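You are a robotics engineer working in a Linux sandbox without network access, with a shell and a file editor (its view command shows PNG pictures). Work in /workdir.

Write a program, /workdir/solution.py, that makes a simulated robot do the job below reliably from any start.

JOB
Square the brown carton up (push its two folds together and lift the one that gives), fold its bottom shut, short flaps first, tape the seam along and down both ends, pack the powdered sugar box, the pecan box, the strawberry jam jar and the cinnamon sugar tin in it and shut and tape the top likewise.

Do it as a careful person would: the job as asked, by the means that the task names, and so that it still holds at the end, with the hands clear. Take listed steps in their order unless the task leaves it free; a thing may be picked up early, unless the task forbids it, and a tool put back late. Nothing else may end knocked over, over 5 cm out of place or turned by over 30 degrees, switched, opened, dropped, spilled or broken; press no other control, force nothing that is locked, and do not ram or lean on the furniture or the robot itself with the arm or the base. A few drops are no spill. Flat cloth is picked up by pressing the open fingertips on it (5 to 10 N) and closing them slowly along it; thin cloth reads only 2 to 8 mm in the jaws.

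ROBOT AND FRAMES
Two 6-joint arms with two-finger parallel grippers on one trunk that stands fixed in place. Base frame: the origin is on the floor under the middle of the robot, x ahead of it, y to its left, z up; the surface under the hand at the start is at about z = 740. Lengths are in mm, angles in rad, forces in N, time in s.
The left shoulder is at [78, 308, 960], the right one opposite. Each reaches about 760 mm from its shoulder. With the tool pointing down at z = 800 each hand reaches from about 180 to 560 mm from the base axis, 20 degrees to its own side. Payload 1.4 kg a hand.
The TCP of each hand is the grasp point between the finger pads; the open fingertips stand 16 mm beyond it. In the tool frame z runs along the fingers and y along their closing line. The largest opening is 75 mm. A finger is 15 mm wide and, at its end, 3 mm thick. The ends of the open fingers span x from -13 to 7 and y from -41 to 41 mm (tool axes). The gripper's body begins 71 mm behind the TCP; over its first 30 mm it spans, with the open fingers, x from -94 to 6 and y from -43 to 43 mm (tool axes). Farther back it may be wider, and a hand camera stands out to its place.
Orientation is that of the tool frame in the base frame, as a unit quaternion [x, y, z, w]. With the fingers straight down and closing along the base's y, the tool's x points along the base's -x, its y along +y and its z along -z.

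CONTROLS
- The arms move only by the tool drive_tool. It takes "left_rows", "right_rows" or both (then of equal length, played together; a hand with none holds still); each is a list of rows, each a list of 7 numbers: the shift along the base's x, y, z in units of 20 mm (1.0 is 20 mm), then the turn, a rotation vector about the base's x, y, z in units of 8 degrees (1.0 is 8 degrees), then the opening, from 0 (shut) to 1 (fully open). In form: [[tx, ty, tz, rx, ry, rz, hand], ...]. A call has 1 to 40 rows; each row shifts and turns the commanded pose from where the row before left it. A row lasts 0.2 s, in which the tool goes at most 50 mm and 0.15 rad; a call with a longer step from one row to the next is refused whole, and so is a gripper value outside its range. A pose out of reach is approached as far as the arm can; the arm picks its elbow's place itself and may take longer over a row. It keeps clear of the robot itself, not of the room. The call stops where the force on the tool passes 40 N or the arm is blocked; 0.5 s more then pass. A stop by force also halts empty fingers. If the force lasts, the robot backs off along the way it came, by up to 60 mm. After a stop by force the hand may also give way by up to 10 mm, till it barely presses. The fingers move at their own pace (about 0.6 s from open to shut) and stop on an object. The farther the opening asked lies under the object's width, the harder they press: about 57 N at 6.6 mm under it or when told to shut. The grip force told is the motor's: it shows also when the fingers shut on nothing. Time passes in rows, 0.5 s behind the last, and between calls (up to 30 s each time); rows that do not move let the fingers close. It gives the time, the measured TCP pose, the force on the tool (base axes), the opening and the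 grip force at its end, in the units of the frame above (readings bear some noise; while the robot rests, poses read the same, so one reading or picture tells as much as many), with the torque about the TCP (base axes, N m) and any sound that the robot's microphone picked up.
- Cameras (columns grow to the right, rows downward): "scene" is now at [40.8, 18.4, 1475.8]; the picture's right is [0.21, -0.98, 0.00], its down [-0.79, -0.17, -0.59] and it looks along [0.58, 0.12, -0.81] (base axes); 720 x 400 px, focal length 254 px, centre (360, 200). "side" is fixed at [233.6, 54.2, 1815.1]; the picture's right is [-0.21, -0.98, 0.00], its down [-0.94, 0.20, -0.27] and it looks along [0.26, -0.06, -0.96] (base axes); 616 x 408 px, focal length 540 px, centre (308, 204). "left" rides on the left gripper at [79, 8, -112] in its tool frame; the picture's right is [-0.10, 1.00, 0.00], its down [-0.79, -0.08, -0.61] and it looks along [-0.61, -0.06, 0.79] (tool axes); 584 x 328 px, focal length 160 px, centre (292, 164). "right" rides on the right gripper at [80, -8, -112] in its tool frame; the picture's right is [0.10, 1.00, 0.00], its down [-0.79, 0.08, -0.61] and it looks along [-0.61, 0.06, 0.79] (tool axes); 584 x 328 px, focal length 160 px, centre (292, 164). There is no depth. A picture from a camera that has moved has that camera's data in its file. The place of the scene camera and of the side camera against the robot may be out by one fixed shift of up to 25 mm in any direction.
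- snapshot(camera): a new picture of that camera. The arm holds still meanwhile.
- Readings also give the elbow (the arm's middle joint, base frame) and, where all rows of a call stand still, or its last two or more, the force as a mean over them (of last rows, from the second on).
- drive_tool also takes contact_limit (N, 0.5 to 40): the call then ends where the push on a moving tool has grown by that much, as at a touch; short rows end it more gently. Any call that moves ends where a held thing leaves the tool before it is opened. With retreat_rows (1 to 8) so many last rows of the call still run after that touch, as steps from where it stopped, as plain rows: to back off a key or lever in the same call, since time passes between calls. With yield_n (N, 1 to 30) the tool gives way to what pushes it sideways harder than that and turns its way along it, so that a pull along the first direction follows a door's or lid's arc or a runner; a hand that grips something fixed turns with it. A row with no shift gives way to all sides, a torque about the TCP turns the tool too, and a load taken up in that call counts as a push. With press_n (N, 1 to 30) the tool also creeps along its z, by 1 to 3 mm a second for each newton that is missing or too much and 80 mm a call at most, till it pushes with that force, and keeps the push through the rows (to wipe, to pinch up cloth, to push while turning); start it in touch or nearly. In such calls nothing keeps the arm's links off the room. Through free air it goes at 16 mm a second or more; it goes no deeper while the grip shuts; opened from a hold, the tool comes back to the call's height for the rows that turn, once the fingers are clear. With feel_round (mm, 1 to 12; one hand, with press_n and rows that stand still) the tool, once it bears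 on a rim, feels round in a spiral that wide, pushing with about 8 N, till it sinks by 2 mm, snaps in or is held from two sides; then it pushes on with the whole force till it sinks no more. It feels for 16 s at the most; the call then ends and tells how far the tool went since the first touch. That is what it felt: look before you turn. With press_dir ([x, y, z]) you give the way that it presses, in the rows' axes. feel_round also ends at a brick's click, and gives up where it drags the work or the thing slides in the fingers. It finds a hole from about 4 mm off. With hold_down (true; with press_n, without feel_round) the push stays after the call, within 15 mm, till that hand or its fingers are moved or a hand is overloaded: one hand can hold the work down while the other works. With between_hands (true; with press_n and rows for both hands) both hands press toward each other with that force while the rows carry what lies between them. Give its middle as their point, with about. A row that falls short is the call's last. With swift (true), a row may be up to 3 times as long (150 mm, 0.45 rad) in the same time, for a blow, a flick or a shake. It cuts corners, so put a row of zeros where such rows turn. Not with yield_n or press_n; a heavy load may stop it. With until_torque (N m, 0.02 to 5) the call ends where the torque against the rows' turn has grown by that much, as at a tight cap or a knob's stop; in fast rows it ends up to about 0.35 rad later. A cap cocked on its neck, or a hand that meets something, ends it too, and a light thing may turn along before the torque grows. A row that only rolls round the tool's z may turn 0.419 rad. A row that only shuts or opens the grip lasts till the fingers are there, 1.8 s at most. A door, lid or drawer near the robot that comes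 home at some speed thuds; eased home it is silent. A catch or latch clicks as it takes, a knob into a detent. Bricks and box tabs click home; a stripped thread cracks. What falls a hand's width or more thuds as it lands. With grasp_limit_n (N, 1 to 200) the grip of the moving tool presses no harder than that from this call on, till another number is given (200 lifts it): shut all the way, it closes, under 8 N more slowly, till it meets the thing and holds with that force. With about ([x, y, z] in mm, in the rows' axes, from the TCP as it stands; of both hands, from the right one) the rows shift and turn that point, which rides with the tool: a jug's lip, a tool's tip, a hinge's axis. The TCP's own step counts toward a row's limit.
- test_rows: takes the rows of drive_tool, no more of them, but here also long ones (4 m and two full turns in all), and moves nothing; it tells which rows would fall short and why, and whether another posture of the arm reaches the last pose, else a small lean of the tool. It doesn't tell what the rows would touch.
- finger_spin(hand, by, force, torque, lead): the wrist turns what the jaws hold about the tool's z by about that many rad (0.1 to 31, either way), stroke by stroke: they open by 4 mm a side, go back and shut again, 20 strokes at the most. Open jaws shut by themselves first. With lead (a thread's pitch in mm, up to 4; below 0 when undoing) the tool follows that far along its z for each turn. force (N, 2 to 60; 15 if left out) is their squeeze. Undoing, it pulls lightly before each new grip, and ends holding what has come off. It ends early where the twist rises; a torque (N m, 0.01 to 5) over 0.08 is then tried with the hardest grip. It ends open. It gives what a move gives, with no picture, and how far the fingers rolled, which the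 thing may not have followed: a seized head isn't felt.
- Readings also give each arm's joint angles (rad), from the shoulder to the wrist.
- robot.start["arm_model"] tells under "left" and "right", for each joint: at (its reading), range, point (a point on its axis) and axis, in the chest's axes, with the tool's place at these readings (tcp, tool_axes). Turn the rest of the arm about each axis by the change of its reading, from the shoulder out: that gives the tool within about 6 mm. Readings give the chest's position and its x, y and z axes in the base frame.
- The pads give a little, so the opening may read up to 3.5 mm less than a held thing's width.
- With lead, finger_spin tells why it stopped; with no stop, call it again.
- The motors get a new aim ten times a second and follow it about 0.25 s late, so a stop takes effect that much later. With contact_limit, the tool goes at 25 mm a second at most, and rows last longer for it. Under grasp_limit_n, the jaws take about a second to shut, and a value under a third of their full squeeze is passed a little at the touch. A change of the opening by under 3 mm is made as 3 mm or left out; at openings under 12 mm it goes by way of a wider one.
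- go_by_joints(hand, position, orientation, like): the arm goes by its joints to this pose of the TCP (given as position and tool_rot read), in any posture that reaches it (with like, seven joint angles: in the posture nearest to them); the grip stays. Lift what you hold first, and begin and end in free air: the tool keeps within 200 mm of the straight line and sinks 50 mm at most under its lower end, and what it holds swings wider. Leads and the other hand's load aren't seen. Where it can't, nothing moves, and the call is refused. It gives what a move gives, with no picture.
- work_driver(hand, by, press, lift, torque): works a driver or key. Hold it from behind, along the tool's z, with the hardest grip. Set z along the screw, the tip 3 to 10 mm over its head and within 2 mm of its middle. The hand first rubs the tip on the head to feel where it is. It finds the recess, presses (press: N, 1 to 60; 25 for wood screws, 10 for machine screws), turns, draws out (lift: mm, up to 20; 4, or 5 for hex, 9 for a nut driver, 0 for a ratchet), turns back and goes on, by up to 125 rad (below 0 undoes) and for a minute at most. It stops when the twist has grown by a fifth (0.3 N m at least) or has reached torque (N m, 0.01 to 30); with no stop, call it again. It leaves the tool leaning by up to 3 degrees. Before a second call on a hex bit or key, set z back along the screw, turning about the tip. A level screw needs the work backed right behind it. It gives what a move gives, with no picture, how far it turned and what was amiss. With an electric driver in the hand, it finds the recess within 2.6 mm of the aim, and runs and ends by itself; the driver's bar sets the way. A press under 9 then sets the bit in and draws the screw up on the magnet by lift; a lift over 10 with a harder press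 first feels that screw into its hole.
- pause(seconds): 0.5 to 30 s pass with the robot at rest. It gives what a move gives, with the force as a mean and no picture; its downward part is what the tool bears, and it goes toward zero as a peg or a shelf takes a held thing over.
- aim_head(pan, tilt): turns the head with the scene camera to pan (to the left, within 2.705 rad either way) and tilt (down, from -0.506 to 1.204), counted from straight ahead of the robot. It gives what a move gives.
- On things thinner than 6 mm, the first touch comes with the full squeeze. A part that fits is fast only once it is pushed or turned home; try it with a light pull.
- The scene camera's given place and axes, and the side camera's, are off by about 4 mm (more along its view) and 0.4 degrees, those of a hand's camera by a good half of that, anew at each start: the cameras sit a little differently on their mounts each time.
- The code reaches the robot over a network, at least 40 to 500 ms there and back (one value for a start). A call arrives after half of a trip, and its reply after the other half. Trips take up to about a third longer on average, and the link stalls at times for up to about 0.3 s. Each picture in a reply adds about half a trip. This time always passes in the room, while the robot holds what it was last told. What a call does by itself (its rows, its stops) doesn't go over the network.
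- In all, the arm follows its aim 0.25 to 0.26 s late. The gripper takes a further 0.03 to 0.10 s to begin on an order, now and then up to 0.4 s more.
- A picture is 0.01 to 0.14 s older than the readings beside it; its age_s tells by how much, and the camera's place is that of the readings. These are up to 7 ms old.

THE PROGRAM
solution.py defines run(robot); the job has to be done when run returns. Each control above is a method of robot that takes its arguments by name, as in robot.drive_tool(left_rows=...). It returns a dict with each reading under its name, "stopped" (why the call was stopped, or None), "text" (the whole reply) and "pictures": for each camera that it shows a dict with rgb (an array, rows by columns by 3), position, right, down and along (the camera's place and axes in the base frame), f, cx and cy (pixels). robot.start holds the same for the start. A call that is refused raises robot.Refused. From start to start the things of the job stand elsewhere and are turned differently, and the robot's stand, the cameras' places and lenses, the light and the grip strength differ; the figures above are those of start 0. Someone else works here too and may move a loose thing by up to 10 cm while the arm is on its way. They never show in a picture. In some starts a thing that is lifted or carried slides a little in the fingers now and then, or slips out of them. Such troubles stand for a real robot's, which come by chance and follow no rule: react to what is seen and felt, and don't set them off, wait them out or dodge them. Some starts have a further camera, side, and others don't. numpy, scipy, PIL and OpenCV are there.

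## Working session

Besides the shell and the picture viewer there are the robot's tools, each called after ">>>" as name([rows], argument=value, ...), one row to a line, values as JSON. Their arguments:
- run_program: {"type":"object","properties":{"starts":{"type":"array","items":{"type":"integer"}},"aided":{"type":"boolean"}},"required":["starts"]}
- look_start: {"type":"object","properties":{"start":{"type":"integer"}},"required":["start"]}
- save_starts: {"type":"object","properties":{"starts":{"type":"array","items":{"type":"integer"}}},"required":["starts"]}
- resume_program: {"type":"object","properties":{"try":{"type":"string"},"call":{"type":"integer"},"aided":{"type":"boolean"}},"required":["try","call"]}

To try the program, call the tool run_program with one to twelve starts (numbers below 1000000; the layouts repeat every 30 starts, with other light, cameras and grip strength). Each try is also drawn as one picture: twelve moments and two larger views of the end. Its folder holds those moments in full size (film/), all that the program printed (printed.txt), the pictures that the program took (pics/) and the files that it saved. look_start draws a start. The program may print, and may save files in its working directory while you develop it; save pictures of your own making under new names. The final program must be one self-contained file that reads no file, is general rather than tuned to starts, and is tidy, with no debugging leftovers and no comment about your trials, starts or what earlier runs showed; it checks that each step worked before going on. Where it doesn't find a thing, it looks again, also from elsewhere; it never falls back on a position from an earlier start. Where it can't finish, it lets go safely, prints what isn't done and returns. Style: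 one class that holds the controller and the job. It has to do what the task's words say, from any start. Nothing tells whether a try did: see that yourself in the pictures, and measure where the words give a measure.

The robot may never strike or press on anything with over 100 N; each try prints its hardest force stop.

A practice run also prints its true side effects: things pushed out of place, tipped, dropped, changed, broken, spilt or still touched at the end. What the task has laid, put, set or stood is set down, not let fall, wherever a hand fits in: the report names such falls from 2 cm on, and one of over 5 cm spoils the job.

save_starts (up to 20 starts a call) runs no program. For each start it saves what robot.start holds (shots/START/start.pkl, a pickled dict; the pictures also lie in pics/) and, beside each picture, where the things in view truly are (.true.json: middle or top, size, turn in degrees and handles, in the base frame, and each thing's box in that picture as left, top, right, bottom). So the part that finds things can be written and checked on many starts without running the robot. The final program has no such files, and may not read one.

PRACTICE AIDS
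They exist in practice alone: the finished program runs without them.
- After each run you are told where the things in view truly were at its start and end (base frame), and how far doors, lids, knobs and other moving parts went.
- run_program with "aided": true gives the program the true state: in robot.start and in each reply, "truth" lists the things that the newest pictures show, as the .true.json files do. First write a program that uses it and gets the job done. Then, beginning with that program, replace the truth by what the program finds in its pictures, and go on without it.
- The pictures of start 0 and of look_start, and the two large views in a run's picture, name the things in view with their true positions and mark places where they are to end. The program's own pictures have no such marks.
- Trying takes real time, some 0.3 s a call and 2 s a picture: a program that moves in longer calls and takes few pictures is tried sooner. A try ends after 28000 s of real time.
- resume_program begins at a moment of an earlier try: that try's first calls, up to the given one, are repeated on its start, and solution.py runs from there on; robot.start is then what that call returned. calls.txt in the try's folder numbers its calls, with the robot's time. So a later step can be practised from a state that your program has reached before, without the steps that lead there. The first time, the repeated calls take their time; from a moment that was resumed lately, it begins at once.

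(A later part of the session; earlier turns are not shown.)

```bash
cd /workdir; cat tools/lg.sh; tools/lg.sh 096 42 147 175 200; echo; tools/lg.sh 096 40 205 295 200
```

```text
#!/bin/bash
# lg.sh run start from to : log lines of calls from..to without travels
awk -v a=${3:-0} -v b=${4:-99999} '/^#/{n=substr($1,2)+0} n>=a&&n<=b' /workdir/runs/$1_start$2/log.txt | grep -v "travel:[a-z_]* |[^>]*$" | cut -c1-${5:-190}
#154 fold_short:4 r(117,-29,239) e(-1,1,2) F(1,0,0) w75 | c 427,-242,126 yaw -61 th 87 lB=84
#155 fold_short:6 r(92,-30,237) e(4,0,5) F(-2,0,-4) w74 | c 423,-237,126 yaw -62 th 87 lB=84 rB=13
#156 fold_short:6 r(49,-32,198) e(-8,-2,-10) F(-2,0,-3) w75 | c 421,-235,126 yaw -62 th 90 lB=84 rB=67
#157 fold_short:6 r(45,-32,173) e(-1,-1,-4) F(0,0,-3) w75 | c 421,-235,126 yaw -62 th 90 lB=84 rB=97
#158 fold_short:11 r(75,-31,129) e(-5,-1,2) F(1,0,-3) w26 | c 420,-241,127 yaw -59 th 88 lB=84 rB=155
#159 fold_short:12 r(51,-30,155) e(1,0,-1) F(0,0,-1) w54 | c 420,-248,128 yaw -55 th 87 lB=84 rB=119
#160 fold_short:13 r(58,-31,275) e(2,-1,1) F(-1,0,1) w75 | c 420,-246,126 yaw -55 th 87 lB=84 rB=84
  #162 look s63 r56 r(54,-32,279)d(0,-2,4) err(8,3,0,0) l=77/84 r=89/84
== fold the long bottom flaps 0 (call 162)
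!! TROUBLE the right hand cannot reach where it has to go
#164 let_go:withdraw r(8,7,373) e(14,42,6) F(-1,0,3) w75 | c 421,-246,126 yaw -55 th 87 lB=84 rB=84
#165 let_go:withdraw l(-231,-30,262) e(0,0,2) F(1,0,-1) w0 | c 421,-246,126 yaw -55 th 87 lB=84 rB=84
== find the carton again 0 (call 167)
  #168 look s62 err(8,3,0,-1) l=76/84 n=2/0 f=1/-1
== fold the long bottom flaps 1 (call 168)
!! TROUBLE the right hand cannot reach where it has to go
#170 let_go:withdraw l(-229,-29,260) e(2,1,2) F(-1,0,0) w0 | c 421,-246,126 yaw -55 th 87 lB=84 rB=84
== find the carton again 1 (call 171)
  #172 look s62 err(8,3,0,-1) l=76/84 n=2/0 f=1/-1
== fold the long bottom flaps 2 (call 172)
!! TROUBLE the right hand cannot reach where it has to go
#174 let_go:withdraw l(-230,-30,261) e(0,-1,1) F(1,0,-1) w0 | c 421,-246,126 yaw -55 th 87 lB=84 rB=84
== find the carton again 2 (call 175)
  #176 look s62 err(8,3,0,-1) l=76/84 n=2/0 f=1/-1
== fold the long bottom flaps 3 (call 176)
!! TROUBLE the right hand cannot reach where it has to go

#205 fold_longs:18 r(76,21,194) e(-1,0,9) F(0,1,-21) w41 | c 418,-231,126 yaw -63 th 87 bB=90 fB=81 lB=90 rB=90 fT=6
#206 fold_longs:20 l(-58,1,207) e(2,1,1) F(-1,0,0) w30 | c 418,-231,126 yaw -63 th 87 bB=90 fB=82 lB=90 rB=90 fT=6
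  #208 look s61 l63 l(-58,15,210)d(2,1,2) err(8,1,0,-1) r=98/90
#209 fold_longs:22 l(-54,1,194) e(6,1,9) F(0,0,-1) w30 | c 418,-231,126 yaw -63 th 87 bB=90 fB=82 lB=90 rB=90 fT=6
#210 fold_longs:23 l(-63,-6,181) e(-3,-6,-4) F(-1,1,-7) w30 r(77,40,201) e(0,19,17) F(1,-2,-3) w42 | c 416,-233,126 yaw -63 th 87 bB=90 fB=90 lB=90 rB=90 fT=7
#211 fold_longs:24 r(126,-1,241) e(1,-1,2) F(0,1,-1) w42 | c 419,-232,126 yaw -64 th 87 bB=90 fB=90 lB=90 rB=90 fT=4
  #212 look s58 err(8,1,0,0) r=98/90
   tape scene {} .
  #215 look_at tape  r79/71 d(-2,-1,-2) (5,2,1)
#216 take_gun:8 r(336,-184,70) e(0,0,1) F(0,0,-1) w75 | c 419,-232,126 yaw -64 th 87 bB=90 fB=90 lB=90 rB=90 fT=4
  #217 look_at tape  r79/66 d(-1,0,-1) (6,3,1)
#218 take_gun:11 r(343,-182,30) e(2,-1,1) F(1,1,-2) w75 | c 419,-232,126 yaw -64 th 87 bB=90 fB=90 lB=90 rB=90 fT=4
#219 take_gun:14 r(344,-182,30) e(3,-1,1) F(0,1,-2) w22 | c 419,-232,126 yaw -64 th 87 bB=90 fB=90 lB=90 rB=90 fT=4
#220 take_gun:21 r(329,-184,-20) e(2,2,6) F(0,0,-1) w22 R(392,0,-20) | c 419,-232,126 yaw -64 th 87 bB=90 fB=90 lB=90 rB=90 fT=4
  #222 hold (-2,-3,-1) (1,-3,-2)
  #227 look s57 r(99,1,37)d(3,-1,2) R(89,-4,45) err(8,1,0,-1) r=98/90 n=83/90
#229 roll_seam:6 r(92,-9,0) e(-3,-12,-11) F(0,2,-7) w22 R(83,-13,9) | c 419,-232,126 yaw -64 th 87 bB=90 fB=90 lB=90 rB=90 fT=4  >>heard: rip
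  #230 look s56 r(94,-9,1)d(2,-1,1) R(83,-13,9) err(7,1,0,-1) r=98/90 n=82/90
#231 roll_seam:9 r(44,-2,0) e(-14,-13,-11) F(-1,1,-7) w22 R(32,-4,9) | c 419,-232,126 yaw -64 th 87 bB=90 fB=90 lB=90 rB=90 fT=4  >>heard: rip
  #232 look s54 r(42,-2,0)d(0,0,0) R(32,-4,9) err(8,1,0,-1) r=98/90 n=81/90
#233 roll_seam:10 r(7,-2,0) e(-13,-14,-11) F(-1,1,-6) w22 R(-4,-5,10) | c 419,-232,126 yaw -64 th 87 bB=90 fB=90 lB=90 rB=90 fT=4
#234 roll_seam:11 r(125,7,62) e(0,-1,2) F(0,0,0) w22 R(113,4,69) | c 419,-232,126 yaw -64 th 87 bB=90 fB=90 lB=90 rB=90 fT=4
  #235 look s54 R(113,4,69) err(8,1,0,-1) r=98/90 n=83/90
   tape scene {} ##
#236 let_go:shut_flaps l(-124,-11,241) e(-1,-3,0) F(-1,0,1) w30 R(115,4,69) | c 420,-231,126 yaw -64 th 87 bB=79 fB=78 lB=89 rB=89
  #237 look s58 R(115,4,69) err(8,1,0,-1) r=98/89 n=73/78 f=88/79
== tape the bottom 0 (call 237)
#238 travel:bring_gun | c 420,-231,126 yaw -64 th 87 bB=79 fB=78  >>heard: snap
  #239 hold (-1,-3,-2) (1,-3,-2)
  #246 look s53 l69 r(143,-6,-13)d(4,-4,2) l(-148,0,153)d(3,-2,-3) R(141,-7,-8) err(14,1,0,-3) n=89/78 f=90/79
#248 roll_end:4 l(-114,2,156) e(-3,2,-1) F(3,0,-2) w0 r(124,1,-10) e(2,1,4) F(0,1,-1) w22 R(124,0,-5) | c 420,-231,126 yaw -64 th 87 bB=79 fB=78
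  #249 look s50 r(124,0,-9)d(2,-1,1) R(124,0,-5) err(16,2,0,-4) n=89/78 f=90/79
#250 roll_end:5 l(-109,1,152) e(-5,1,-5) F(1,0,0) w0 r(122,1,-10) e(7,1,4) F(-1,1,-2) w22 R(114,1,-5) | c 423,-236,126 yaw -63 th 87 bB=79 fB=78
#251 roll_end:6 l(-106,1,156) e(-2,1,-1) F(8,0,-1) w0 r(115,1,-10) e(1,1,4) F(-6,1,-2) w22 R(113,0,-5) | c 421,-239,126 yaw -61 th 87 bB=79 fB=78  >>heard: rip
  #252 look s54 r(112,-2,-9)d(2,-1,1) R(113,0,-5) err(15,1,1,-3) n=89/78 f=90/79
#253 roll_end:8 r(42,-4,-6) e(-73,-6,24) F(-2,0,-2) w22 R(25,-6,-1) | c 432,-251,126 yaw -61 th 87 bB=37 fB=63  >>heard: rip
  #254 look s55 r(32,-7,-6)d(0,0,0) R(25,-6,-1) err(9,1,0,-2) n=88/64 f=89/37
#255 roll_end:9 r(27,-5,-19) e(-88,-12,27) F(-2,1,-3) w22 R(24,-5,-15) | c 430,-248,126 yaw -62 th 87 bB=35 fB=80 rB=106
#256 roll_end:10 l(-116,1,159) e(3,1,2) F(0,0,-1) w0 r(115,13,-25) e(-20,7,15) F(1,0,-3) w22 R(54,0,-23) | c 462,-291,126 yaw -55 th 87 bB=39 fB=57 rB=123
#257 roll_end:11 l(-163,-3,156) e(1,-3,-1) F(-2,0,1) w0 r(126,6,67) e(1,0,7) F(0,1,-2) w22 R(89,-3,69) | c 446,-273,126 yaw -58 th 87 bB=42 fB=46 lB=88 rB=88
  #258 look s55 R(89,-3,69) err(8,0,1,0) n=88/46 f=90/42
   tape scene {} .
  #259 hold (-2,-3,-2) (1,-3,-2)
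  #263 look s58 r(90,-11,33)d(-2,4,0) R(83,-9,38) err(11,3,0,1) n=88/68 f=89/62
  #268 look s43 r(80,-11,36)d(-1,0,-1) R(86,-2,41) err(24,12,0,3) n=88/70 f=89/62
  #271 look s53 r(120,1,34)d(-1,1,0) R(111,0,39) err(8,0,0,0) n=88/53 f=89/52
#273 roll_seam:6 r(105,-13,-13) e(10,-17,-24) F(0,1,-2) w22 R(112,-20,-9) | c 451,-240,126 yaw -51 th 87 bB=52 fB=53
  #274 look s56 r(123,-20,-14)d(0,-1,-1) R(112,-20,-9) err(8,0,0,0) n=88/53 f=90/52
!! TROUBLE the roller has slipped off the carton
#275 let_go:withdraw r(104,-27,30) e(-18,-7,-25) F(0,0,-1) w22 R(109,-22,48) | c 449,-236,126 yaw -51 th 87 bB=52 fB=53
#276 let_go:withdraw l(-253,20,210) e(-1,-3,-3) F(-1,1,1) w0 R(103,-25,36) | c 446,-235,126 yaw -52 th 87 bB=52 fB=52
#279 set_gun:5 r(270,-284,-146) e(4,-2,3) F(1,1,-2) w22 R(393,-104,-143) | c 442,-233,126 yaw -54 th 87 fB=52
#283 set_gun:7 r(272,-283,-151) e(5,-2,8) F(1,1,-1) w22 R(395,-101,-147) | c 442,-233,126 yaw -54 th 87 fB=52
#284 set_gun:10 r(270,-283,33) e(3,-2,6) F(1,1,-1) w22 | c 442,-233,126 yaw -54 th 87 fB=52
#285 set_gun:11 r(266,-284,31) e(-1,-2,4) F(1,1,0) w75 | c 442,-233,126 yaw -54 th 87 fB=52
#286 set_gun:12 r(256,-284,138) e(1,-1,1) F(0,0,1) w75 | c 442,-233,126 yaw -54 th 87 bB=52 fB=52
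== find the carton again 0 (call 287)
  #288 look s59 err(8,0,0,-1) n=54/52 f=54/52
== fold the long bottom flaps 1 (call 288)
!! TROUBLE the right hand cannot reach where it has to go
#290 let_go:withdraw l(-233,-24,257) e(-1,2,-1) F(-1,0,0) w0 | c 442,-233,126 yaw -54 th 87 bB=52 fB=52 lB=89 rB=89
== find the carton again 1 (call 291)
  #292 look s60 err(8,0,0,-1) r=97/89 n=56/52 f=54/52
== fold the long bottom flaps 2 (call 292)
!! TROUBLE the right hand cannot reach where it has to go
#294 let_go:withdraw l(-233,-23,257) e(0,2,-1) F(-2,-1,1) w0 | c 442,-233,126 yaw -54 th 87 bB=52 fB=52 lB=89 rB=89
== find the carton again 2 (call 295)
  #296 look s60 err(8,0,0,-1) r=97/89 n=56/52 f=54/52
== fold the long bottom flaps 3 (call 296)
!! TROUBLE the right hand cannot reach where it has to go
```

```bash
cd /workdir; cat src/e_flaps.py
```

```text
    # ------------------------------------------------------------------ folding the flaps

    def on_short_flap(self, side, angle, grip=OPEN, out=0., push=1.):
        """The right hand astride a short flap's crease, its inner finger bearing on the flap.

        While the flap is steep the finger's sloping back cams its edge over, so that the push is
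        mostly downward and the light carton stays put.
        """
        inward = vec(-side, 0, 0)
        up_flap, off_flap = (inward * sin(angle) + UP * cos(angle),
                             UP * sin(angle) - inward * cos(angle))
        if angle < 45:
            tip = up_flap * FLAP - unit(inward + UP) * 18
        else:
            tip = up_flap * np.interp(angle, (45, 90), (FLAP - 18, 56))
        tip = vec(side * LENGTH / 2, -30, self.carton.hinge) + tip + off_flap * 3.5 + UP * out
        lean = np.interp(angle, (58, 112), (36, 0))
        rot = rot_y(-side * lean) @ tool(90, np.interp(angle, (45, 130), (14 - 7 * side, 3)), -90)
        slant = np.interp(angle, (0, 55, 90), (16, 20, 0))
        force = (inward * sin(slant) - UP * cos(slant)) * push * np.interp(
            angle, (0, 20, 45, 70, 100, 160), (3.3, 4, 6.5, 7.5, 4, 1.5))
        return way(self.at(*tip), rot_z(self.carton.yaw) @ rot, (-3, side * (grip / 2 + 1.5), 16), grip,
                   self.along(*force))

    def fold_short(self, side):
        """Folds a short flap far into the carton, so that it springs back to level."""
        name = 'right' if side > 0 else 'left'
        self.line_up(right=self.on_short_flap(side, 0, out=35, push=0))
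        self.go(6, right=self.on_short_flap(side, 0, push=0))
        for part in ((12, 25), (35, 45, 60), (75, 95)):
            self.go(5, right=[self.on_short_flap(side, angle) for angle in part])
        if side * (self.where('right') - self.aim('right').point) @ self.along(1, 0, 0) > 18:
            self.let_go(right=UP * 70)
        else:
            farthest = (160, 26) if self.carton.hinge == HINGE_INVERTED else (152, 33)
            self.go(4, right=[self.on_short_flap(side, *stop) for stop in ((120, 56), (140, 44), farthest)])
            self.go(6, right=[self.on_short_flap(side, 140, 42), self.on_short_flap(side, 117, 54, push=0)])
            self.go(10, rows=2, right=[moved(self.on_short_flap(side, angle, OPEN, out, 0), self.along(-10 * side, 0, 0))
                                       for angle, out in ((105, 4), (80, 35), (45, 55))])
            self.carton.flaps[name] = 92
        self.look('right', flaps=[name])
        if self.carton.flaps[name] > 62:
            self.folded.append(side)

    def open_shorts(self):
        """The sides of the short flaps that are still up; first the one whose push squares the carton."""
        return sorted({-1, 1} - {*self.folded}, key=lambda side: side * (90.5 - self.carton.shear))

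    def fold_next_short(self):
        self.return_gun()
        self.centre_open()
        self.fold_short(self.open_shorts()[0])

    def on_long_flap(self, side, angle, back=0., lift=0., grip=0., press=0.):
        """The left fingers round the left end of a long flap that is folded by this angle."""
        fold = rot_x(side * angle)
        point = vec(-88 - back, side * WIDTH / 2, self.carton.hinge + 4 + lift) + fold @ vec(0, 0, 50)
        rot = rot_z(self.carton.yaw) @ rot_y(back / 8 * sin(angle)) @ fold @ tool(0, 82, 180)
        return way(self.at(*point), rot, grip=grip, force=-press * UP)

    def presser(self, y, up, press=0., grip=0., x=77.):
        """The right hand's farther fingertip on the right end of the long flaps."""
        rot = self.tool(100, 16, 195) if x < 100 else self.tool(75, 38, 215)
        side = np.sign(rot[:, 1] @ self.along(0, 1, 0))
        return way(self.at(x, y, self.carton.hinge + 6 + up), rot, (-3, side * grip / 2, 16), grip, -press * UP)

    def keeper(self, up, press=0., back=0.):
        """The left fingertips on both long flaps, astride the seam."""
        return way(self.at(-60 - back, 0, self.carton.hinge + 6 + up), self.tool(0, 49, 180), (7, 0, 16), 30,
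                   -press * UP)

    def on_shorts(self, up, press=0.):
        """The right fingertips, wide open, on the free ends of both short flaps."""
        return way(self.at(0, -35, self.carton.hinge + up), self.tool(90, 14, -90), TIP, OPEN, -press * UP)

    def pinch_long(self, side, **others):
        """Takes a long flap in the left fingers."""
        name = 'far' if side > 0 else 'near'
        self.line_up(left=self.on_long_flap(side, self.carton.flaps[name], 60, grip=44), **others)
        self.go(10, left=self.on_long_flap(side, self.carton.flaps[name], grip=44))
        self.pinch_flap()

    def roll_long(self, side, *stages):
        """Rolls the pinched flap over, stage by stage, and back if it jams."""
        name = 'far' if side > 0 else 'near'
        for angle in stages:
            angles = np.linspace(self.carton.flaps[name], angle, 4)
            self.go(10, left=[self.on_long_flap(side, a, press=4.3) for a in angles])
            self.carton.flaps[name] = angle
            if np.linalg.norm(self.where('left') - self.aim('left').point) > 15:
                self.go(8, left=[self.on_long_flap(side, a) for a in np.linspace(angle, 5, 4)])
                self.carton.flaps[name], self.folded = 5, []
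                raise Trouble('a long flap has jammed on the short ones')

    def leave_long(self, side):
        self.go(rows=4, left=self.on_long_flap(side, 72, 0, 3, 16))
        self.go(10, left=self.on_long_flap(side, 72, 55, 3, 16))

    def fold_longs(self):
        """Folds both long flaps, the right hand holding each in turn, and leaves the left one on both."""
        self.pinch_long(1, right=self.on_shorts(85))
        self.go(8, right=[self.on_shorts(25), self.on_shorts(0, 3)])
        self.roll_long(1, 28, 45)
        self.go(12, right=[self.on_shorts(25), self.on_shorts(95)])
        self.roll_long(1, 74)
        self.look(loose=True)
        self.travel('right', self.presser(10, 55, x=125))
        self.go(10, right=[self.presser(20, 38), self.presser(20, 14), self.presser(20, 14, 5)])
        self.leave_long(1)
        self.go(5, right=self.presser(20, 0, 11))
        self.carton.flaps['far'] = 88
        self.pinch_long(-1)
        self.roll_long(-1, 35, 74)
        self.go(6, right=[self.presser(26, 39, 4), *(self.presser(26, 39, 4, grip) for grip in (14, 28, 42))], rows=2)
        self.go(6, right=self.presser(21, 14, 10, 42))
        self.leave_long(-1)
        self.go(5, right=self.presser(21, 0, 16, 42))
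        self.carton.flaps.update(near=88, far=88)
        self.go(12, left=[self.on_long_flap(-1, 72, 75, 40, 16), self.keeper(45, back=30), self.keeper(22)])
        self.look('left')
        self.go(5, left=self.keeper(0))
        self.go(rows=5, left=self.keeper(0, 9), right=self.presser(21, 0, 0, 42))
        self.go(12, right=[self.presser(21, 30, 0, 42), self.presser(0, 55, 0, 42, 125)])

    def shut_flaps(self):
        """Folds the long flaps, and tacks them with tape while the left hand keeps them down."""
        self.return_gun()
        self.centre_open()
        self.fold_longs()
        self.roll_seam(20)
        self.let_go(left=self.along(-60, 0, 60))
        self.look_at_flaps()
        if not self.carton.taped:
            raise Trouble('the long flaps have sprung open')
```

```bash
cd /workdir; cat src/f_tape.py
```

```text
    # ------------------------------------------------------------------ taping

    def on_gun(self, up, grip, **otherwise):
        """The right hand round the tape gun's handle, or so far over it."""
        gun = changed(self.gun, **otherwise)
        point = gun.foot + rot_z(gun.yaw) @ gun.hold.point + vec(-.08, .08, 1) * up
        return way(point, rot_z(gun.yaw) @ gun.hold.rot, grip=grip, force=ZERO)

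    def aim_at_gun(self, holds, places):
        """Chooses a hold in which the arm can take the gun and bring it to some places (foot, yaw).

        The hand turns on the handle as far as the arm needs; the jaws will turn the gun along.
        """
        def option(turn, hold):
            twisted = changed(hold, rot=rot_z(turn) @ hold.rot)
            return (hold, twisted), [self.on_gun(70, OPEN, hold=twisted),
                                     *(self.on_gun(30, 0, hold=hold, foot=foot, yaw=yaw) for foot, yaw in places)]

        options = (option(*choice) for choice in product((0, -6, 6, -12, 12, -18, -24), holds))
        hold, self.gun.hold = self.choose('right', options, enough=9)[1]
        return hold

    def take_gun(self, holds, lift, *places):
        """Comes down over the gun's handle, looking twice, grips it and lifts it."""
        gun = self.gun
        gun.seen, hold = False, self.aim_at_gun(holds, places)
        self.travel('right', self.on_gun(70, OPEN))
        if self.look_at(gun, 'right') > 45:
            raise Trouble('the tape gun has been moved')
        self.aim_at_gun([hold], ())
        self.go(12, right=[self.on_gun(70, OPEN), self.on_gun(40, OPEN)])
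        if self.look_at(gun, 'right') > 25:
            raise Trouble('the tape gun has been moved')
        self.go(10, right=[self.on_gun(38, OPEN), self.on_gun(0, OPEN)])
        if gun.home is None:
            gun.home = self.arm['right'].q - self.arm['right'].offset, hold
        self.go(rows=5, right=way(grip=0), squeeze=200)
        if abs(self.width('right') - 22) > 6:
            raise Trouble('the right fingers have missed the tape gun')
        gun.held, gun.hold = 'right', hold
        gun.foot, gun.yaw = self.gun_place(self.aim('right').point, self.aim('right').rot, hold)
        axes = rot_z(gun.yaw)
        self.load('right', [block(gun.foot, axes, *part) for part in GUN_PARTS], (4.5, gun.foot + axes @ vec(20, -5, 25)))
        self.go(12, right=self.on_gun(lift, 0))

    @staticmethod
    def gun_place(point, rot, hold):
        """Where the gun lies (foot, yaw) when the tool has this pose on it."""
        yaw = atan2(*(rot @ hold.rot.T)[1::-1, 0])
        return vec(*(point - rot_z(yaw) @ hold.point)[:2], TABLE), yaw

    def set_gun(self, place, lift):
        """Carries the gun to a place (foot, yaw) at this height, and sets it down."""
        self.gun.foot, self.gun.yaw = place
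        if np.linalg.norm(self.aim('right').point - self.on_gun(lift, 0).point) > 190:
            self.travel('right', self.on_gun(130, 0), 30)
        self.go(12, right=[self.on_gun(lift, 0), self.on_gun(8, 0)])
        self.settle('right')
        self.go(3, right=self.on_gun(-2, 0))
        self.load('right')
        self.gun.held, self.gun.seen = None, True
        self.go(rows=3, right=self.on_gun(0, 0))
        self.go(rows=4, right=way(grip=OPEN))
        self.go(15, right=self.on_gun(110, OPEN))

    def move_gun(self, place):
        if not self.gun.held:
            self.take_gun(MOVING_HOLDS, 30, place)
        self.set_gun(place, 30)

    def choose_rest(self):
        """A place for the gun that is clear of the work, and turned so that the wrist can take it for taping."""
        x, y = self.gun.foot[:2]
        y = np.clip(np.clip(self.tray.foot[1] - 730, -715, -595), y - 150, y)
        foot = vec(min(np.clip(x, 470, 530), self.edge + 225, y + 1170), y, TABLE)
        self.gun.rest = foot, atan2(foot[1] + 260, foot[0] - 100) + 62

    def gun_ready(self):
        """Whether the gun is in the hand, at its rest, or no longer needed."""
        gun = self.gun
        return (gun.held or self.sealed == 2
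                or math.dist(gun.foot, gun.rest[0]) < 35 and abs(wrap(gun.yaw - gun.rest[1])) < 12)

    def ready_gun(self):
        self.move_gun(self.gun.rest)
        self.park('right')
        self.look()

    def return_gun(self):
        if self.gun.held:
            self.set_gun(self.gun.rest, 40)

    def put_gun_back(self):
        """Lays the gun where the arm first took it."""
        q, hold = self.gun.home
        self.move_gun(self.gun_place(*self.forward('right', q + self.arm['right'].offset)[:2], hold))
        self.gun.seen = False
        if self.look_at(self.gun, 'right') > 25:
            raise Trouble('the tape gun does not lie in its place')
        self.park(*HANDS)
        self.gun.done = self.gun.seen = True

    def on_seam(self, x, z, lean, push=0., press=0.):
        """The gun's roller in the seam's plane, z above the shut flaps, the handle leaning to the right."""
        axes, hold = frame(self.along(0, -1, 0), self.along(-sin(lean), 0, -cos(lean))), self.gun.hold
        return way(self.at(x, self.veer + .6 * press, self.carton.hinge + 6 + z), axes @ hold.rot, (ROLLER - hold.point) @ hold.rot, 0,
                   self.along(push, 0, -press))

    def backstop(self, out=0., push=0.):
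        """The left fingertips on the left end wall, across from the roller."""
        return way(self.at(-104 - out, 0, self.carton.hinge - 22), self.tool(0, 62, 180), TIP, 0,
                   self.along(push, 0, 0))

    def roll(self, pace, *stops, **others):
        """Takes the roller through stops in the seam's plane, and then measures where it has got to."""
        self.go(pace, right=[self.on_seam(*stop) for stop in stops], **others)
        self.look('right')
        self.veer = np.clip(self.veer - .7 * (self.where('right') - self.carton.foot) @ self.along(0, 1, 0), -9, 9)

    def bring_gun(self, *stop, **others):
        """Brings the roller to a stop, with a new grip on the gun if it has turned in the fingers."""
        self.veer = 0
        for last in (False, True):
            if not self.gun.held:
                self.take_gun([TAPING_HOLD], 130)
            if np.linalg.norm(self.aim('right').point - self.on_seam(*stop).point) > 45:
                self.travel('right', self.on_seam(*stop), 30)
            if self.check_hold() < 14 or last:
                return self.line_up(right=self.on_seam(*stop), **others)
            self.return_gun()

    def roll_seam(self, end, harder=0):
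        """Rolls tape from the seam's right end; starts farther out, or presses harder, till it shows there."""
        self.look()
        x, press = 84 if self.tape_shows('scene', [93])[0] else 95, 6.5 + harder
        for _ in range(4):
            self.bring_gun(x, 34, 5)
            self.roll(3, (x, 11, 5), (x, 11, 5, 0, press))
            if self.where('right')[2] < TABLE + self.carton.hinge + 6:
                raise Trouble('the roller has slipped off the carton')
            self.roll(4, (x, 11, 5, -1, press), ((x + end) / 2, 11, 5, -1, press))
            self.go(4, right=self.on_seam(end, 11, 5, -1, press))
            self.go(8, right=[self.on_seam(end, 11, 5), self.on_seam(end, 45, 5), self.on_seam(125, 60, 5)])
            self.look()
            inner, outer = self.tape_shows('scene', (76, 93))
            if inner and outer:
                return
            x, press, end = (x + 5, press, 60) if inner else (84 if outer else x, min(11, press + 2), end)
        raise Trouble('no tape shows on the end of the seam')

    def roll_end(self, harder):
        """Rolls tape down the right end wall while the left hand backs the carton."""
        push = 6 + harder
        self.bring_gun(145, -14, 10, left=self.backstop(40))
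        self.roll(5, (122, -14, 10), left=self.backstop(7))
        self.go(3, right=self.on_seam(115, -14, 10), left=self.backstop())
        self.roll(4, (115, -14, 10, -push / 2), (115, -14, 10, -push),
                  left=[self.backstop(0, push / 2), self.backstop(0, push)])
        self.roll(3, (115, -10, 10, -push), (115, -30, 10, -push, 1))
        self.go(3, right=self.on_seam(115, -46, 10, -push, 1))
        self.go(5, right=[self.on_seam(116, -44, 10), self.on_seam(135, -40, 10)], left=[self.backstop(), self.backstop(15)])
        self.go(12, right=[self.on_seam(135, 30, 7), self.on_seam(125, 60, 5)], left=self.backstop(60))

    def inspect_tape(self):
        """Whether there is tape on the left end, the seam's left and right part, and the right end."""
        options = ((None, [way(self.at(x, 55, self.carton.hinge + z), self.tool(heading, tilt, heading + 180), grip=OPEN)])
                   for z, x, heading, tilt in product((-15, 15), (200, 185), (120, 100, 80), (22, 30, 38)))
        self.park('left')
        self.travel('right', self.choose('right', options, self.room(), 0, 25)[2][0])
        self.look('right')
        seam = self.tape_shows('scene', np.linspace(-93, 93, 12))
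        return (self.tape_shows('scene', end=-1).all(), seam[:6].all(), seam[6:].all(),
                self.tape_shows('right', end=1).all())

    def tape_further(self):
        """Tapes what is bare on the right; when all is taped there, first turns the carton half round."""
        end = seam = False
        if not self.gun.held or self.astray(30, 9):
            self.return_gun()
            self.centre_shut()
            left_end, left, seam, end = self.inspect_tape()
            if left_end and left and seam and end:
                self.sealed, self.folded = self.sealed + 1, []
                return
            if seam and end:
                self.bring_to_spot(1)
                self.centre_shut()
                end, seam = left_end, left
        harder = max(0, self.attempt - 1) % 3 * 1.5
        if not end:
            self.roll_end(harder)
        if not seam:
            self.roll_seam(-15, harder)
        self.return_gun()
```

```bash
cd /workdir; cat src/b_ctl.py
```

```text
    # ------------------------------------------------------------------ the arms' model

    def solve(self, hand, point, rot):
        """The joint angles for a TCP pose, and how many degrees they keep from their limits."""
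        wrist = point - rot @ vec(44, 0, 166.3) - self.arm[hand].base
        yaw = atan2(wrist[1], wrist[0])
        local = rot_z(-yaw) @ rot @ FLANGE.T
        swing = math.degrees(math.asin(np.clip(local[1, 0], -1, 1)))
        pitch = wrap(atan2(-local[2, 0], local[0, 0]) - 60) + 60
        rest = rot_z(-swing) @ rot_y(-pitch) @ local
        out = math.hypot(wrist[0], wrist[1]) - 20 - 74 * cos(pitch)
        up = wrist[2] + 74 * sin(pitch)
        span, upper, fore = math.hypot(out, up), 264, 252.3
        bend = math.degrees(math.acos(np.clip(
            (span ** 2 - upper ** 2 - fore ** 2) / (2 * upper * fore), -1, 1)))
        shoulder = atan2(out, up) - atan2(fore * sin(bend), upper + fore * cos(bend))
        elbow = bend + 13.76
        q = vec(yaw, shoulder, elbow, pitch + 90 - shoulder - elbow, swing,
                atan2(rest[2, 1], rest[1, 1]))
        stretch = bend - 10 - max(0, span - upper - fore)
        motors = q - self.arm[hand].offset
        return q, min((motors - LOW).min(), (HIGH - motors).min(), stretch / 2, 160 - elbow)

    def forward(self, hand, q):
        """The TCP pose for these joint angles, with each joint's place and axis."""
        place, rot, places, axes = self.arm[hand].base, LEVEL, [], []
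        chain = ((rot_z, 2, 0, (20, 0, 0)), (rot_y, 1, 0, (0, 0, 264)),
                 (rot_y, 1, -90, (245, 0, 60)), (rot_y, 1, 0, (74, 0, 0)),
                 (rot_z, 2, 0, (0, 0, 0)), (rot_x, 0, 0, (166.3, 0, -44)))
        for angle, (about, axis, zero, link) in zip(q, chain):
            places.append(place)
            axes.append(rot[:, axis])
            rot = rot @ about(angle + zero)
            place = place + rot @ link
        return place, rot @ FLANGE, np.array(places), np.array(axes)

    def torques(self, hand, q, force, at):
        """The joint torques (N m) that push with a force at a point of the tool."""
        point, rot, places, axes = self.forward(hand, q)
        return np.cross(axes, point + rot @ at - places) @ force / 1000

    def lag(self, hand, q, torque):
        """How far each joint trails its command for friction, and how far it sags."""
        point, rot, places, axes = self.forward(hand, q)
        middles = [*(places[1:4] + places[2:5]) / 2, point + rot @ vec(-40, 0, -115)]
        masses = (1.3, 1., .5, 1.)
        lever = np.zeros(6)
        for j in (1, 2, 3):
            arm = sum(m * (c - places[j]) for m, c in zip(masses[j - 1:], middles[j - 1:]))
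            lever[j] = np.cross(arm, -UP) @ axes[j] / 1000
        friction = vec(.33, .77, .26, 1.23, 1, .89)
        friction += vec(0, .95, 1.45, 2.25, 0, 0) * np.abs(lever - torque / 9.8)
        return friction, vec(0, -.35 * lever[1], -.1, 0, 0, 0)

    # ------------------------------------------------------------------ moving

    def call(self, control, **arguments):
        reply = getattr(self.robot, control)(**arguments)
        if 'left_position' in reply:
            self.reply = reply
        return reply

    def reading(self, hand):
        """The TCP pose as the motors tell it."""
        return (vec(*self.reply[hand + '_position']),
                Rotation.from_quat(self.reply[hand + '_tool_rot']).as_matrix())

    def joints(self, hand):
        """The joint angles, put right by what the cameras have shown."""
        q, side = np.degrees(self.reply[hand + '_joint angles']), self.arm[hand].side
        return vec(-side * q[0], q[1], q[3], q[4], side * (q[5] - 90), -side * q[6]) + self.arm[hand].offset

    def pose(self, hand):
        """The TCP pose as it truly is."""
        point, rot = self.forward(hand, self.joints(hand))[:2]
        return point + self.arm[hand].bias, rot

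    def width(self, hand):
        return self.reply[hand + '_grip_width']

    def where(self, hand):
        """Where the hand's working point has got to."""
        point, rot = self.pose(hand)
        return point + rot @ self.arm[hand].at

    def aim(self, hand):
        """The waypoint that the hand was last sent to."""
        arm = self.arm[hand]
        point, rot = self.forward(hand, arm.q)[:2]
        return way(point + rot @ arm.at + arm.bias, rot, arm.at, arm.grip, arm.force)

    def take_over(self, hand):
        """Goes on from where the hand is, as the robot does after a stop."""
        arm = self.arm[hand]
        arm.q, arm.command, arm.force = self.joints(hand), self.reading(hand), ZERO
        arm.slack, arm.push, arm.trim = np.zeros(6), np.zeros(6), np.zeros(6)

    def posture(self, hand, w):
        return self.solve(hand, w.point - w.rot @ w.at - self.arm[hand].bias, w.rot)

    def leg(self, hand, start, end, shares, by_joints):
        """Joint angles along a straight leg, or along one that is straight in the joints."""
        first, last = self.posture(hand, start)[0], self.posture(hand, end)[0]
        if by_joints:
            return [first + (last - first) * u for u in shares]
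        origin = start.point + start.rot @ (end.at - start.at)
        turn = turn_of(end.rot @ start.rot.T)
        return [self.posture(hand, way(origin + (end.point - origin) * u,
                                       turned(turn * u) @ start.rot, end.at))[0] for u in shares]

    def go(self, pace=25, rows=1, rest=1, by_joints=False, squeeze=None, **ways):
        """Takes each named hand through its waypoints, in step; pace is in mm a row."""
        ways = {hand: w if isinstance(w, list) else [w] for hand, w in ways.items()}
        now = {hand: self.aim(hand) for hand in ways}
        plan = {hand: [] for hand in ways}
        for k in range(max(map(len, ways.values()))):
            goal, count = {}, rows
            for hand, stops in ways.items():
                w, old = stops[min(k, len(stops) - 1)], now[hand]
                given = {key: value for key, value in vars(w).items() if value is not None}
                goal[hand] = new = Record(**{**vars(old), **given})
                if w.point is None:
                    new.at = old.at
                poses = [self.forward(hand, q)[:2] for q in
                         self.leg(hand, old, new, np.linspace(0, 1, 5), by_joints)]
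                for (p0, r0), (p1, r1) in zip(poses, poses[1:]):
                    count = max(count, 4 * np.linalg.norm(p1 - p0) / pace,
                                4 * np.linalg.norm(turn_of(r1 @ r0.T)) / min(7, 2.5 + pace / 8))
                count = max(count, np.linalg.norm(new.force - old.force) / 2.5)
            count = math.ceil(count - 1e-3)
            shares = np.arange(1, count + 1) / count
            for hand, new in goal.items():
                old = now[hand]
                plan[hand] += [(q, new.grip, old.force + (new.force - old.force) * u, new.at)
                               for q, u in zip(self.leg(hand, old, new, shares, by_joints), shares)]
            now = goal
        self.play(plan, rest, squeeze)

    def row(self, hand, q, grip, force, at):
        """One row toward these joint angles, leading them by friction, sag and the wanted push."""
        arm = self.arm[hand]
        torque = self.torques(hand, q, force, at)
        if arm.weight:
            torque = torque + self.torques(hand, q, UP * arm.weight[0], arm.weight[1])
        push = np.degrees(torque / STIFFNESS)
        if force.any():
            lead = self.forward(hand, q + 1.15 * push)[0] - self.forward(hand, q)[0]
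            push = push * min(1, FARTHEST_LEAD / np.linalg.norm(lead))
        arm.slack = np.clip(arm.slack + (q - arm.q + .3 * (push - arm.push)) / .12, -1, 1)
        arm.trim = arm.trim * np.exp(-np.abs(q - arm.q) / 2)
        arm.q, arm.push, arm.grip, arm.force, arm.at = q, push, grip, force, at
        friction, sag = self.lag(hand, q, torque)
        wanted = q - arm.offset + arm.slack * friction + sag + arm.trim + push
        point, rot = self.forward(hand, np.clip(wanted, LOWEST_AIM, HIGH - .5))[:2]
        shift, turn = point - arm.command[0], turn_of(rot @ arm.command[1].T)
        share = min(1, 49 / (np.linalg.norm(shift) + 1e-9), 8.4 / (np.linalg.norm(turn) + 1e-9))
        arm.command = arm.command[0] + shift * share, turned(turn * share) @ arm.command[1]
        return [*map(float, shift * share / 20), *map(float, turn * share / 8), float(grip / OPEN)]

    def play(self, plan, rest, squeeze):
        """Sends a plan in calls of 40 rows at most. A flap that slips off a finger is no stop."""
        plan = {hand: steps + steps[-1:] * rest for hand, steps in plan.items()}
        limit = {} if squeeze is None else {'grasp_limit_n': squeeze}
        total, sent, slips = len(next(iter(plan.values()))), 0, 0
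        while sent < total:
            rows = {hand + '_rows': [self.row(hand, *step) for step in steps[sent:sent + 40]]
                    for hand, steps in plan.items()}
            stop = self.call('drive_tool', **rows, **limit)['stopped'] or ''
            lost = [hand for hand in HANDS if self.arm[hand].cargo and self.width(hand) < 12]
            if 'left the tool' in stop and slips < 3 and not lost:
                sent += int(stop.split('row')[1].split()[0].strip(':,')) - 1
                for hand in HANDS:
                    arm = self.arm[hand]
                    arm.command = self.reading(hand)
                    steps = plan.get(hand, [(arm.q, arm.grip, arm.force, arm.at)] * total)
                    plan[hand] = steps[:sent] + steps[sent:sent + 1] * 2 + steps[sent:]
                total, slips = total + 2, slips + 1
            elif stop or 'out of reach' in self.reply['text']:
                for hand in HANDS if stop else plan:
                    self.take_over(hand)
                raise Trouble(stop.split('(the')[0] or 'a pose is out of reach')
            elif lost:
                raise Trouble(f'the {lost[0]} hand has lost what it held')
            else:
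                sent += 40

    def settle(self, *hands):
        """Trims the command of hands in free air till they read what was asked."""
        for _ in range(3):
            plan = {}
            for hand in hands:
                arm = self.arm[hand]
                error = np.clip(arm.q, LOWEST_AIM + arm.offset + .5, HIGH + arm.offset - 1) - self.joints(hand)
                miss = np.linalg.norm(self.where(hand) - self.aim(hand).point)
                if miss > 2 or np.abs(error).max() > .7:
                    large, ahead = np.abs(error) > .15, error * arm.slack > .9 * np.abs(error)
                    arm.trim = np.where(large, np.where(ahead, np.clip(arm.trim + error, -4, 4), 0), arm.trim)
                    arm.slack = np.where(large, np.sign(error), arm.slack)
                    plan[hand] = [(arm.q, arm.grip, arm.force, arm.at)]
            if not plan:
                return
            self.play(plan, 2, None)

    def step(self, hand, shift, pace=15, **changes):
        self.go(pace, **{hand: moved(self.aim(hand), shift, **changes)})

    # ------------------------------------------------------------------ keeping clear

    def shape(self, hand, grip):
        """The hand as boxes and as points on them, in the tool's axes."""
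        half = round(grip / 6) * 3
        if (hand, half) not in self.shapes:
            rail, lens = 65 - half * .58, 8 * self.arm[hand].side
            parts = [((-94, -rail, -101), (6, rail, -71)), ((-77, -33, -200), (-11, 33, -101)),
                     ((-11, lens - 6, -140), (70, lens + 6, -118)),
                     ((70, lens - 14, -136), (103, lens + 14, -103))]
            points = [point for part in parts for point in edge_points(*block(ZERO, LEVEL, *part))]
            for side, back in product((1, -1), (0, 10, 20, 32, 45, 59, 73, 87)):
                wide, thick = 13 + .93 * max(0, back - 5), half + 3 + .2 * back
                points += [(x, side * thick, 16 - back) for x in np.linspace(-wide, 7, 3)]
                if back in (20, 45, 87):
                    parts.append(((-wide, side * half, 16 - back), (7, side * thick, 16 - back * .4)))
            self.shapes[hand, half] = parts, np.array(points)
        return self.shapes[hand, half]

    def hand_blocks(self, hand, w=None, cargo=True):
        """A hand and its forearm as an obstacle, where it is or at a waypoint."""
        w = w or self.aim(hand)
        point = w.point - w.rot @ w.at
        blocks = [block(point, w.rot, *part) for part in self.shape(hand, w.grip or 0)[0]]
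        places, axes = self.forward(hand, self.posture(hand, w)[0])[2:]
        for a, b in (places[2:4], places[3:5], (places[4] + axes[4] * 45, places[4] + axes[4] * 78)):
            blocks.append(block(a, frame(b - a, vec(.01, .02, 1)), (-42, -42, -20),
                                (42, 42, np.linalg.norm(b - a) + 20)))
        return blocks + [(point + w.rot @ middle, w.rot @ axes, half)
                         for middle, axes, half in self.arm[hand].cargo if cargo]

    def load(self, hand, blocks=(), weight=None):
        """Notes what the hand now carries: boxes of the room, and their weight with its point."""
        w, arm = self.aim(hand), self.arm[hand]
        point = w.point - w.rot @ w.at
        arm.cargo = [((middle - point) @ w.rot, w.rot.T @ axes, half) for middle, axes, half in blocks]
        arm.outline = [edge_points(*part) for part in arm.cargo]
        arm.weight = weight and (weight[0], (weight[1] - point) @ w.rot)

    @staticmethod
    def thing_block(thing):
        return block(thing.foot, rot_z(thing.yaw), thing.size * vec(-.5, -.5, 0), thing.size * vec(.5, .5, 1))

    def room(self, carton=True, but=None):
        """What stands about, as boxes: table, leaflet, trunk, tray, things, tape gun and carton."""
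        blocks = [block(ZERO, LEVEL, (self.edge, -900, 600), (1200, 900, TABLE)),
                  block(vec(self.edge + 400, 0, TABLE), rot_y(12), (0, -560, 0), (300, 200, 320)),
                  block(ZERO, LEVEL, (-200, -480, 925), (176, 480, 950))]
        blocks += [self.thing_block(thing) for thing in (self.tray, *self.things)
                   if thing is not but and not thing.held and not thing.done]
        if self.gun is not but and not self.gun.held:
            blocks += [block(self.gun.foot, rot_z(self.gun.yaw), *part) for part in GUN_PARTS]
        return blocks + (self.carton_blocks() if carton else [])

    @staticmethod
    def gaps(points, blocks):
        """Each point's distance from the nearest box, below 0 inside."""
        middles, axes, halves = map(np.array, zip(*blocks))
        out = np.abs((points[None] - middles[:, None]) @ axes) - halves[:, None]
        return (np.linalg.norm(np.maximum(out, 0), axis=2) + np.minimum(out.max(2), 0)).min(0)

    def clearance(self, hand, q, grip, blocks, bare=0, cargo=True):
        """The least gap between arm and boxes, or hand and upper arm, but for so many mm of the fingertips."""
        point, rot, places, axes = self.forward(hand, q)
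        points = self.shape(hand, grip)[1]
        points = np.vstack([points[points[:, 2] <= 16 - bare], *self.arm[hand].outline * cargo])
        points = point + self.arm[hand].bias + points @ rot.T
        links = np.vstack([np.linspace(places[2], places[3], 7), places[4] + axes[4] * 62])
        gaps, upper = self.gaps(np.vstack([points, links]), blocks), unit(places[2] - places[1])
        beside = points - places[1] - np.clip((points - places[1]) @ upper, 0, 264)[:, None] * upper
        return min(gaps[:-8].min(), (gaps[-8:] - (42, 40, 37, 33, 29, 25, 22, 36)).min(),
                   np.linalg.norm(beside, axis=1).min() - 55)

    def rate(self, hand, ways, blocks=None, bare=25, floor=-1e9):
        """How well a hand can take these waypoints: the least of its reach and its clearance."""
        postures = [self.posture(hand, w) for w in ways]
        worth = min(1.5 * margin for _, margin in postures)
        for w, (q, _) in zip(ways, postures):
            if worth > floor and w.force is not None:
                led = q - self.arm[hand].offset + np.degrees(self.torques(hand, q, w.force, w.at) / STIFFNESS)
                worth = min(worth, 3 * (led - LOW).min() + 6, 3 * (HIGH - led).min() + 6)
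            if worth > floor and blocks:
                worth = min(worth, self.clearance(hand, q, w.grip or 0, blocks, bare, False))
        return worth

    def choose(self, hand, options, blocks=None, bare=25, enough=20):
        """The first option (name, waypoints) that rates well enough, else the best, with its rate."""
        best = (-1e9, None, None)
        for name, ways in options:
            worth = self.rate(hand, ways, blocks, bare, best[0])
            if worth > best[0]:
                best = (worth, name, ways)
                if worth >= enough:
                    break
        return best

    def travel(self, hand, goal, pace=40):
        """Goes to a waypoint in free air, round whatever is in the way."""
        self.arm[hand].bias = ZERO
        blocks = self.room() + self.hand_blocks(HANDS[hand == 'left'])
        start = self.aim(hand)
        goal = moved(goal, force=ZERO, grip=start.grip if goal.grip is None else goal.grip)
        first, (last, margin) = self.posture(hand, start)[0], self.posture(hand, goal)
        if margin < -15:
            raise Trouble(f'the {hand} hand cannot reach where it has to go')
        ends = [self.clearance(hand, q, goal.grip, blocks) for q in (first, last)]

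        def raised(q, by):
            """The arm drawn up and in at its shoulder and elbow."""
            return q + vec(0, -by, -.2 * by, .2 * by, 0, 0)

        middle, best = (first + last) / 2, (-1e9, None)
        routes = [[]] + [[raised(middle, by)] for by in (8, 16, 26)]
        for by in (6, 14, 24):
            routes += [[raised(first, by)], [raised(last, by)], [raised(first, by), raised(last, by)],
                       [raised(first, by), raised(middle, by + 10), raised(last, by)]]
        for route in routes:
            stops = [first, *route, last]
            path = np.vstack([np.linspace(a, b, 2 + int(np.abs(b - a).max() / 6))
                              for a, b in zip(stops, stops[1:])])
            points = np.array([self.forward(hand, q)[0] for q in path])
            worth = 0
            for q, point in zip(path, points):
                wanted = min(30, *(gap + .25 * np.linalg.norm(point - end) - 1
                                   for gap, end in zip(ends, points[[0, -1]])))
                worth = min(worth, self.clearance(hand, q, goal.grip, blocks) - wanted)
                if worth < best[0]:
                    break
            if worth > best[0]:
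                best = (worth, route)
            if worth >= 0:
                break
        vias = [way(*self.forward(hand, q)[:2], grip=goal.grip, force=ZERO) for q in best[1]]
        self.go(pace, by_joints=True, **{hand: vias + [goal]})

    def aside(self, hand):
        """A place for a hand out of the scene camera's view of the work."""
        side = self.arm[hand].side
        return way(vec(330, 440 * side, 990), tool(20 * side, 20, 180 + 20 * side))

    def park(self, *hands):
        for hand in hands:
            if np.linalg.norm(self.aim(hand).point - self.aside(hand).point) > 30:
                self.travel(hand, self.aside(hand))

    def let_go(self, **shifts):
        """Ends all pushing where these hands are, and draws them off by the given shifts."""
        here = {hand: changed(self.aim(hand), point=self.where(hand), force=ZERO) for hand in shifts}
        self.go(12, **{hand: [w, moved(w, shifts[hand] / 5), moved(w, shifts[hand])] for hand, w in here.items()})
```

```bash
cd /workdir; cat src/g_flip.py
```

```text
    # ------------------------------------------------------------------ turning the carton over

    def on_ends(self, y, z, out=0., squeeze=0.):
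        """A corner of a fingertip of each hand on the carton's end walls, so that it can swing between them."""
        rot = frame(self.along(-.46, .66, -.6), self.along(.15, -.67, -.74))
        finger = -np.sign(rot[:, 1] @ self.along(1, 0, 0)) * (OPEN / 2 + 3)
        return dict(
            left=way(self.at(-104 - out, y, z), self.tool(8, 56, 90), (-9, 0, 16), 0, self.along(squeeze, 0, 0)),
            right=way(self.at(104 + out, y, z), rot, (-9, finger, 16), OPEN, self.along(-squeeze, 0, 0)))

    def between(self, pace, *stages):
        self.go(pace, **{hand: [stage[hand] for stage in stages] for hand in HANDS})

    def on_walls(self, foot, facing, half, out=0., squeeze=0.):
        """A fingertip of each hand on opposite walls; the right one's wall looks toward `facing`."""
        swing, z = .32 * (facing - self.spot.yaw), self.carton.hinge - 20
        left, right = (foot + rot_z(facing) @ p for p in (vec(-half - out, -42, z), vec(half + out, 0, z - 8)))
        line, heading = unit(right - left) * squeeze, self.spot.yaw + swing
        return dict(left=way(left, tool(heading, 53 + z / 7.5, heading + 180), TIP, 0, line),
                    right=way(right, tool(heading + 135, 33, heading - 45), TIP, 0, -line))

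    def bring_to_spot(self, quarters):
        """Slides the shut carton onto the work spot between two fingertips, with a quarter turn or none."""
        carton, spot = self.carton, self.spot
        facing = spot.yaw - 90 * quarters + wrap(carton.yaw - spot.yaw, 90)
        half = 104 if abs(wrap(facing - carton.yaw, 180)) < 45 else 74
        self.line_up(**self.on_walls(carton.foot, facing, half, 26))
        carton = self.carton
        facing += wrap(carton.yaw - facing, 90)
        self.between(5, self.on_walls(carton.foot, facing, half))
        self.go(rows=4, **self.on_walls(carton.foot, facing, half, squeeze=4))
        self.between(7, *(self.on_walls(carton.foot + (spot.foot - carton.foot) * u, facing + (spot.yaw - facing) * u,
                                        half, squeeze=4) for u in np.linspace(0, 1, 2 + 6 * quarters)[1:]))
        self.carton = changed(carton, foot=spot.foot, yaw=carton.yaw + spot.yaw - facing)
        foot, facing = spot.foot, spot.yaw
        for _ in range(2):
            self.look()
            shift, turn = spot.foot - self.carton.foot, wrap(spot.yaw - self.carton.yaw, 90)
            if 1 < np.linalg.norm(shift) / 14 + abs(turn) / 4 < 8:
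                foot, facing = foot + shift, facing + 1.2 * turn
                self.between(4, self.on_walls(foot, facing, half, squeeze=4))
                self.carton = changed(self.carton, foot=spot.foot, yaw=self.carton.yaw + turn)
        self.let_go(left=rot_z(spot.yaw) @ vec(-40, 0, 10), right=rot_z(spot.yaw) @ vec(35, -35, 50))
        self.look()

    def centre_shut(self):
        """Brings the shut carton back to the work spot, lengthwise, if it has strayed."""
        for _ in range(4):
            self.carton.yaw = self.spot.yaw + wrap(self.carton.yaw - self.spot.yaw, 180)
            if not self.astray(20, 6):
                return
            self.bring_to_spot(int(abs(self.carton.yaw - self.spot.yaw) > 45))
        raise Trouble('the carton does not come to the work spot')

    def take_ends(self, y, z):
        for hand, w in self.on_ends(y - 15, z + 45, 45).items():
            self.travel(hand, w)
        self.between(15, self.on_ends(y, z, 25))
        self.line_up(**self.on_ends(y, z, 25))
        self.between(5, self.on_ends(y, z))
        self.go(rows=6, **self.on_ends(y, z, squeeze=4.5))

    def leave_ends(self, y, z):
        self.go(rows=4, **self.on_ends(y, z))
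        self.between(8, self.on_ends(y, z, 22), self.on_ends(-40, max(130, z), 35))
        self.park(*HANDS)

    def centre_open(self):
        """Slides the open carton back to the work spot if it has strayed."""
        for _ in range(2):
            if self.astray(20, 6):
                self.take_ends(0, self.carton.hinge - 30)
                self.carton = changed(self.carton, foot=self.spot.foot, yaw=self.spot.yaw)
                self.between(4, self.on_ends(0, self.carton.hinge - 30, squeeze=4.5))
                self.leave_ends(0, self.carton.hinge - 30)
                self.look()

    def turn_over(self):
        """Lifts the carton below its middle, so that it swings over, and rolls it down on its edge."""
        if not self.carton.hinge:
            return self.stand_up()
        self.centre_shut()
        self.take_ends(-22, 84)
        self.between(6, self.on_ends(-70, 158, squeeze=4.5))
        for stop in ((-66, 135), (-40, 130), (-10, 119), (22, 98)):
            self.between(4, self.on_ends(*stop, squeeze=4.5))
        self.carton = changed(self.carton, hinge=HINGE_UPRIGHT, flaps=STRAIGHT, under=SHUT, taped=False)
        self.leave_ends(22, 98)
        self.look(anyhow=True)
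```

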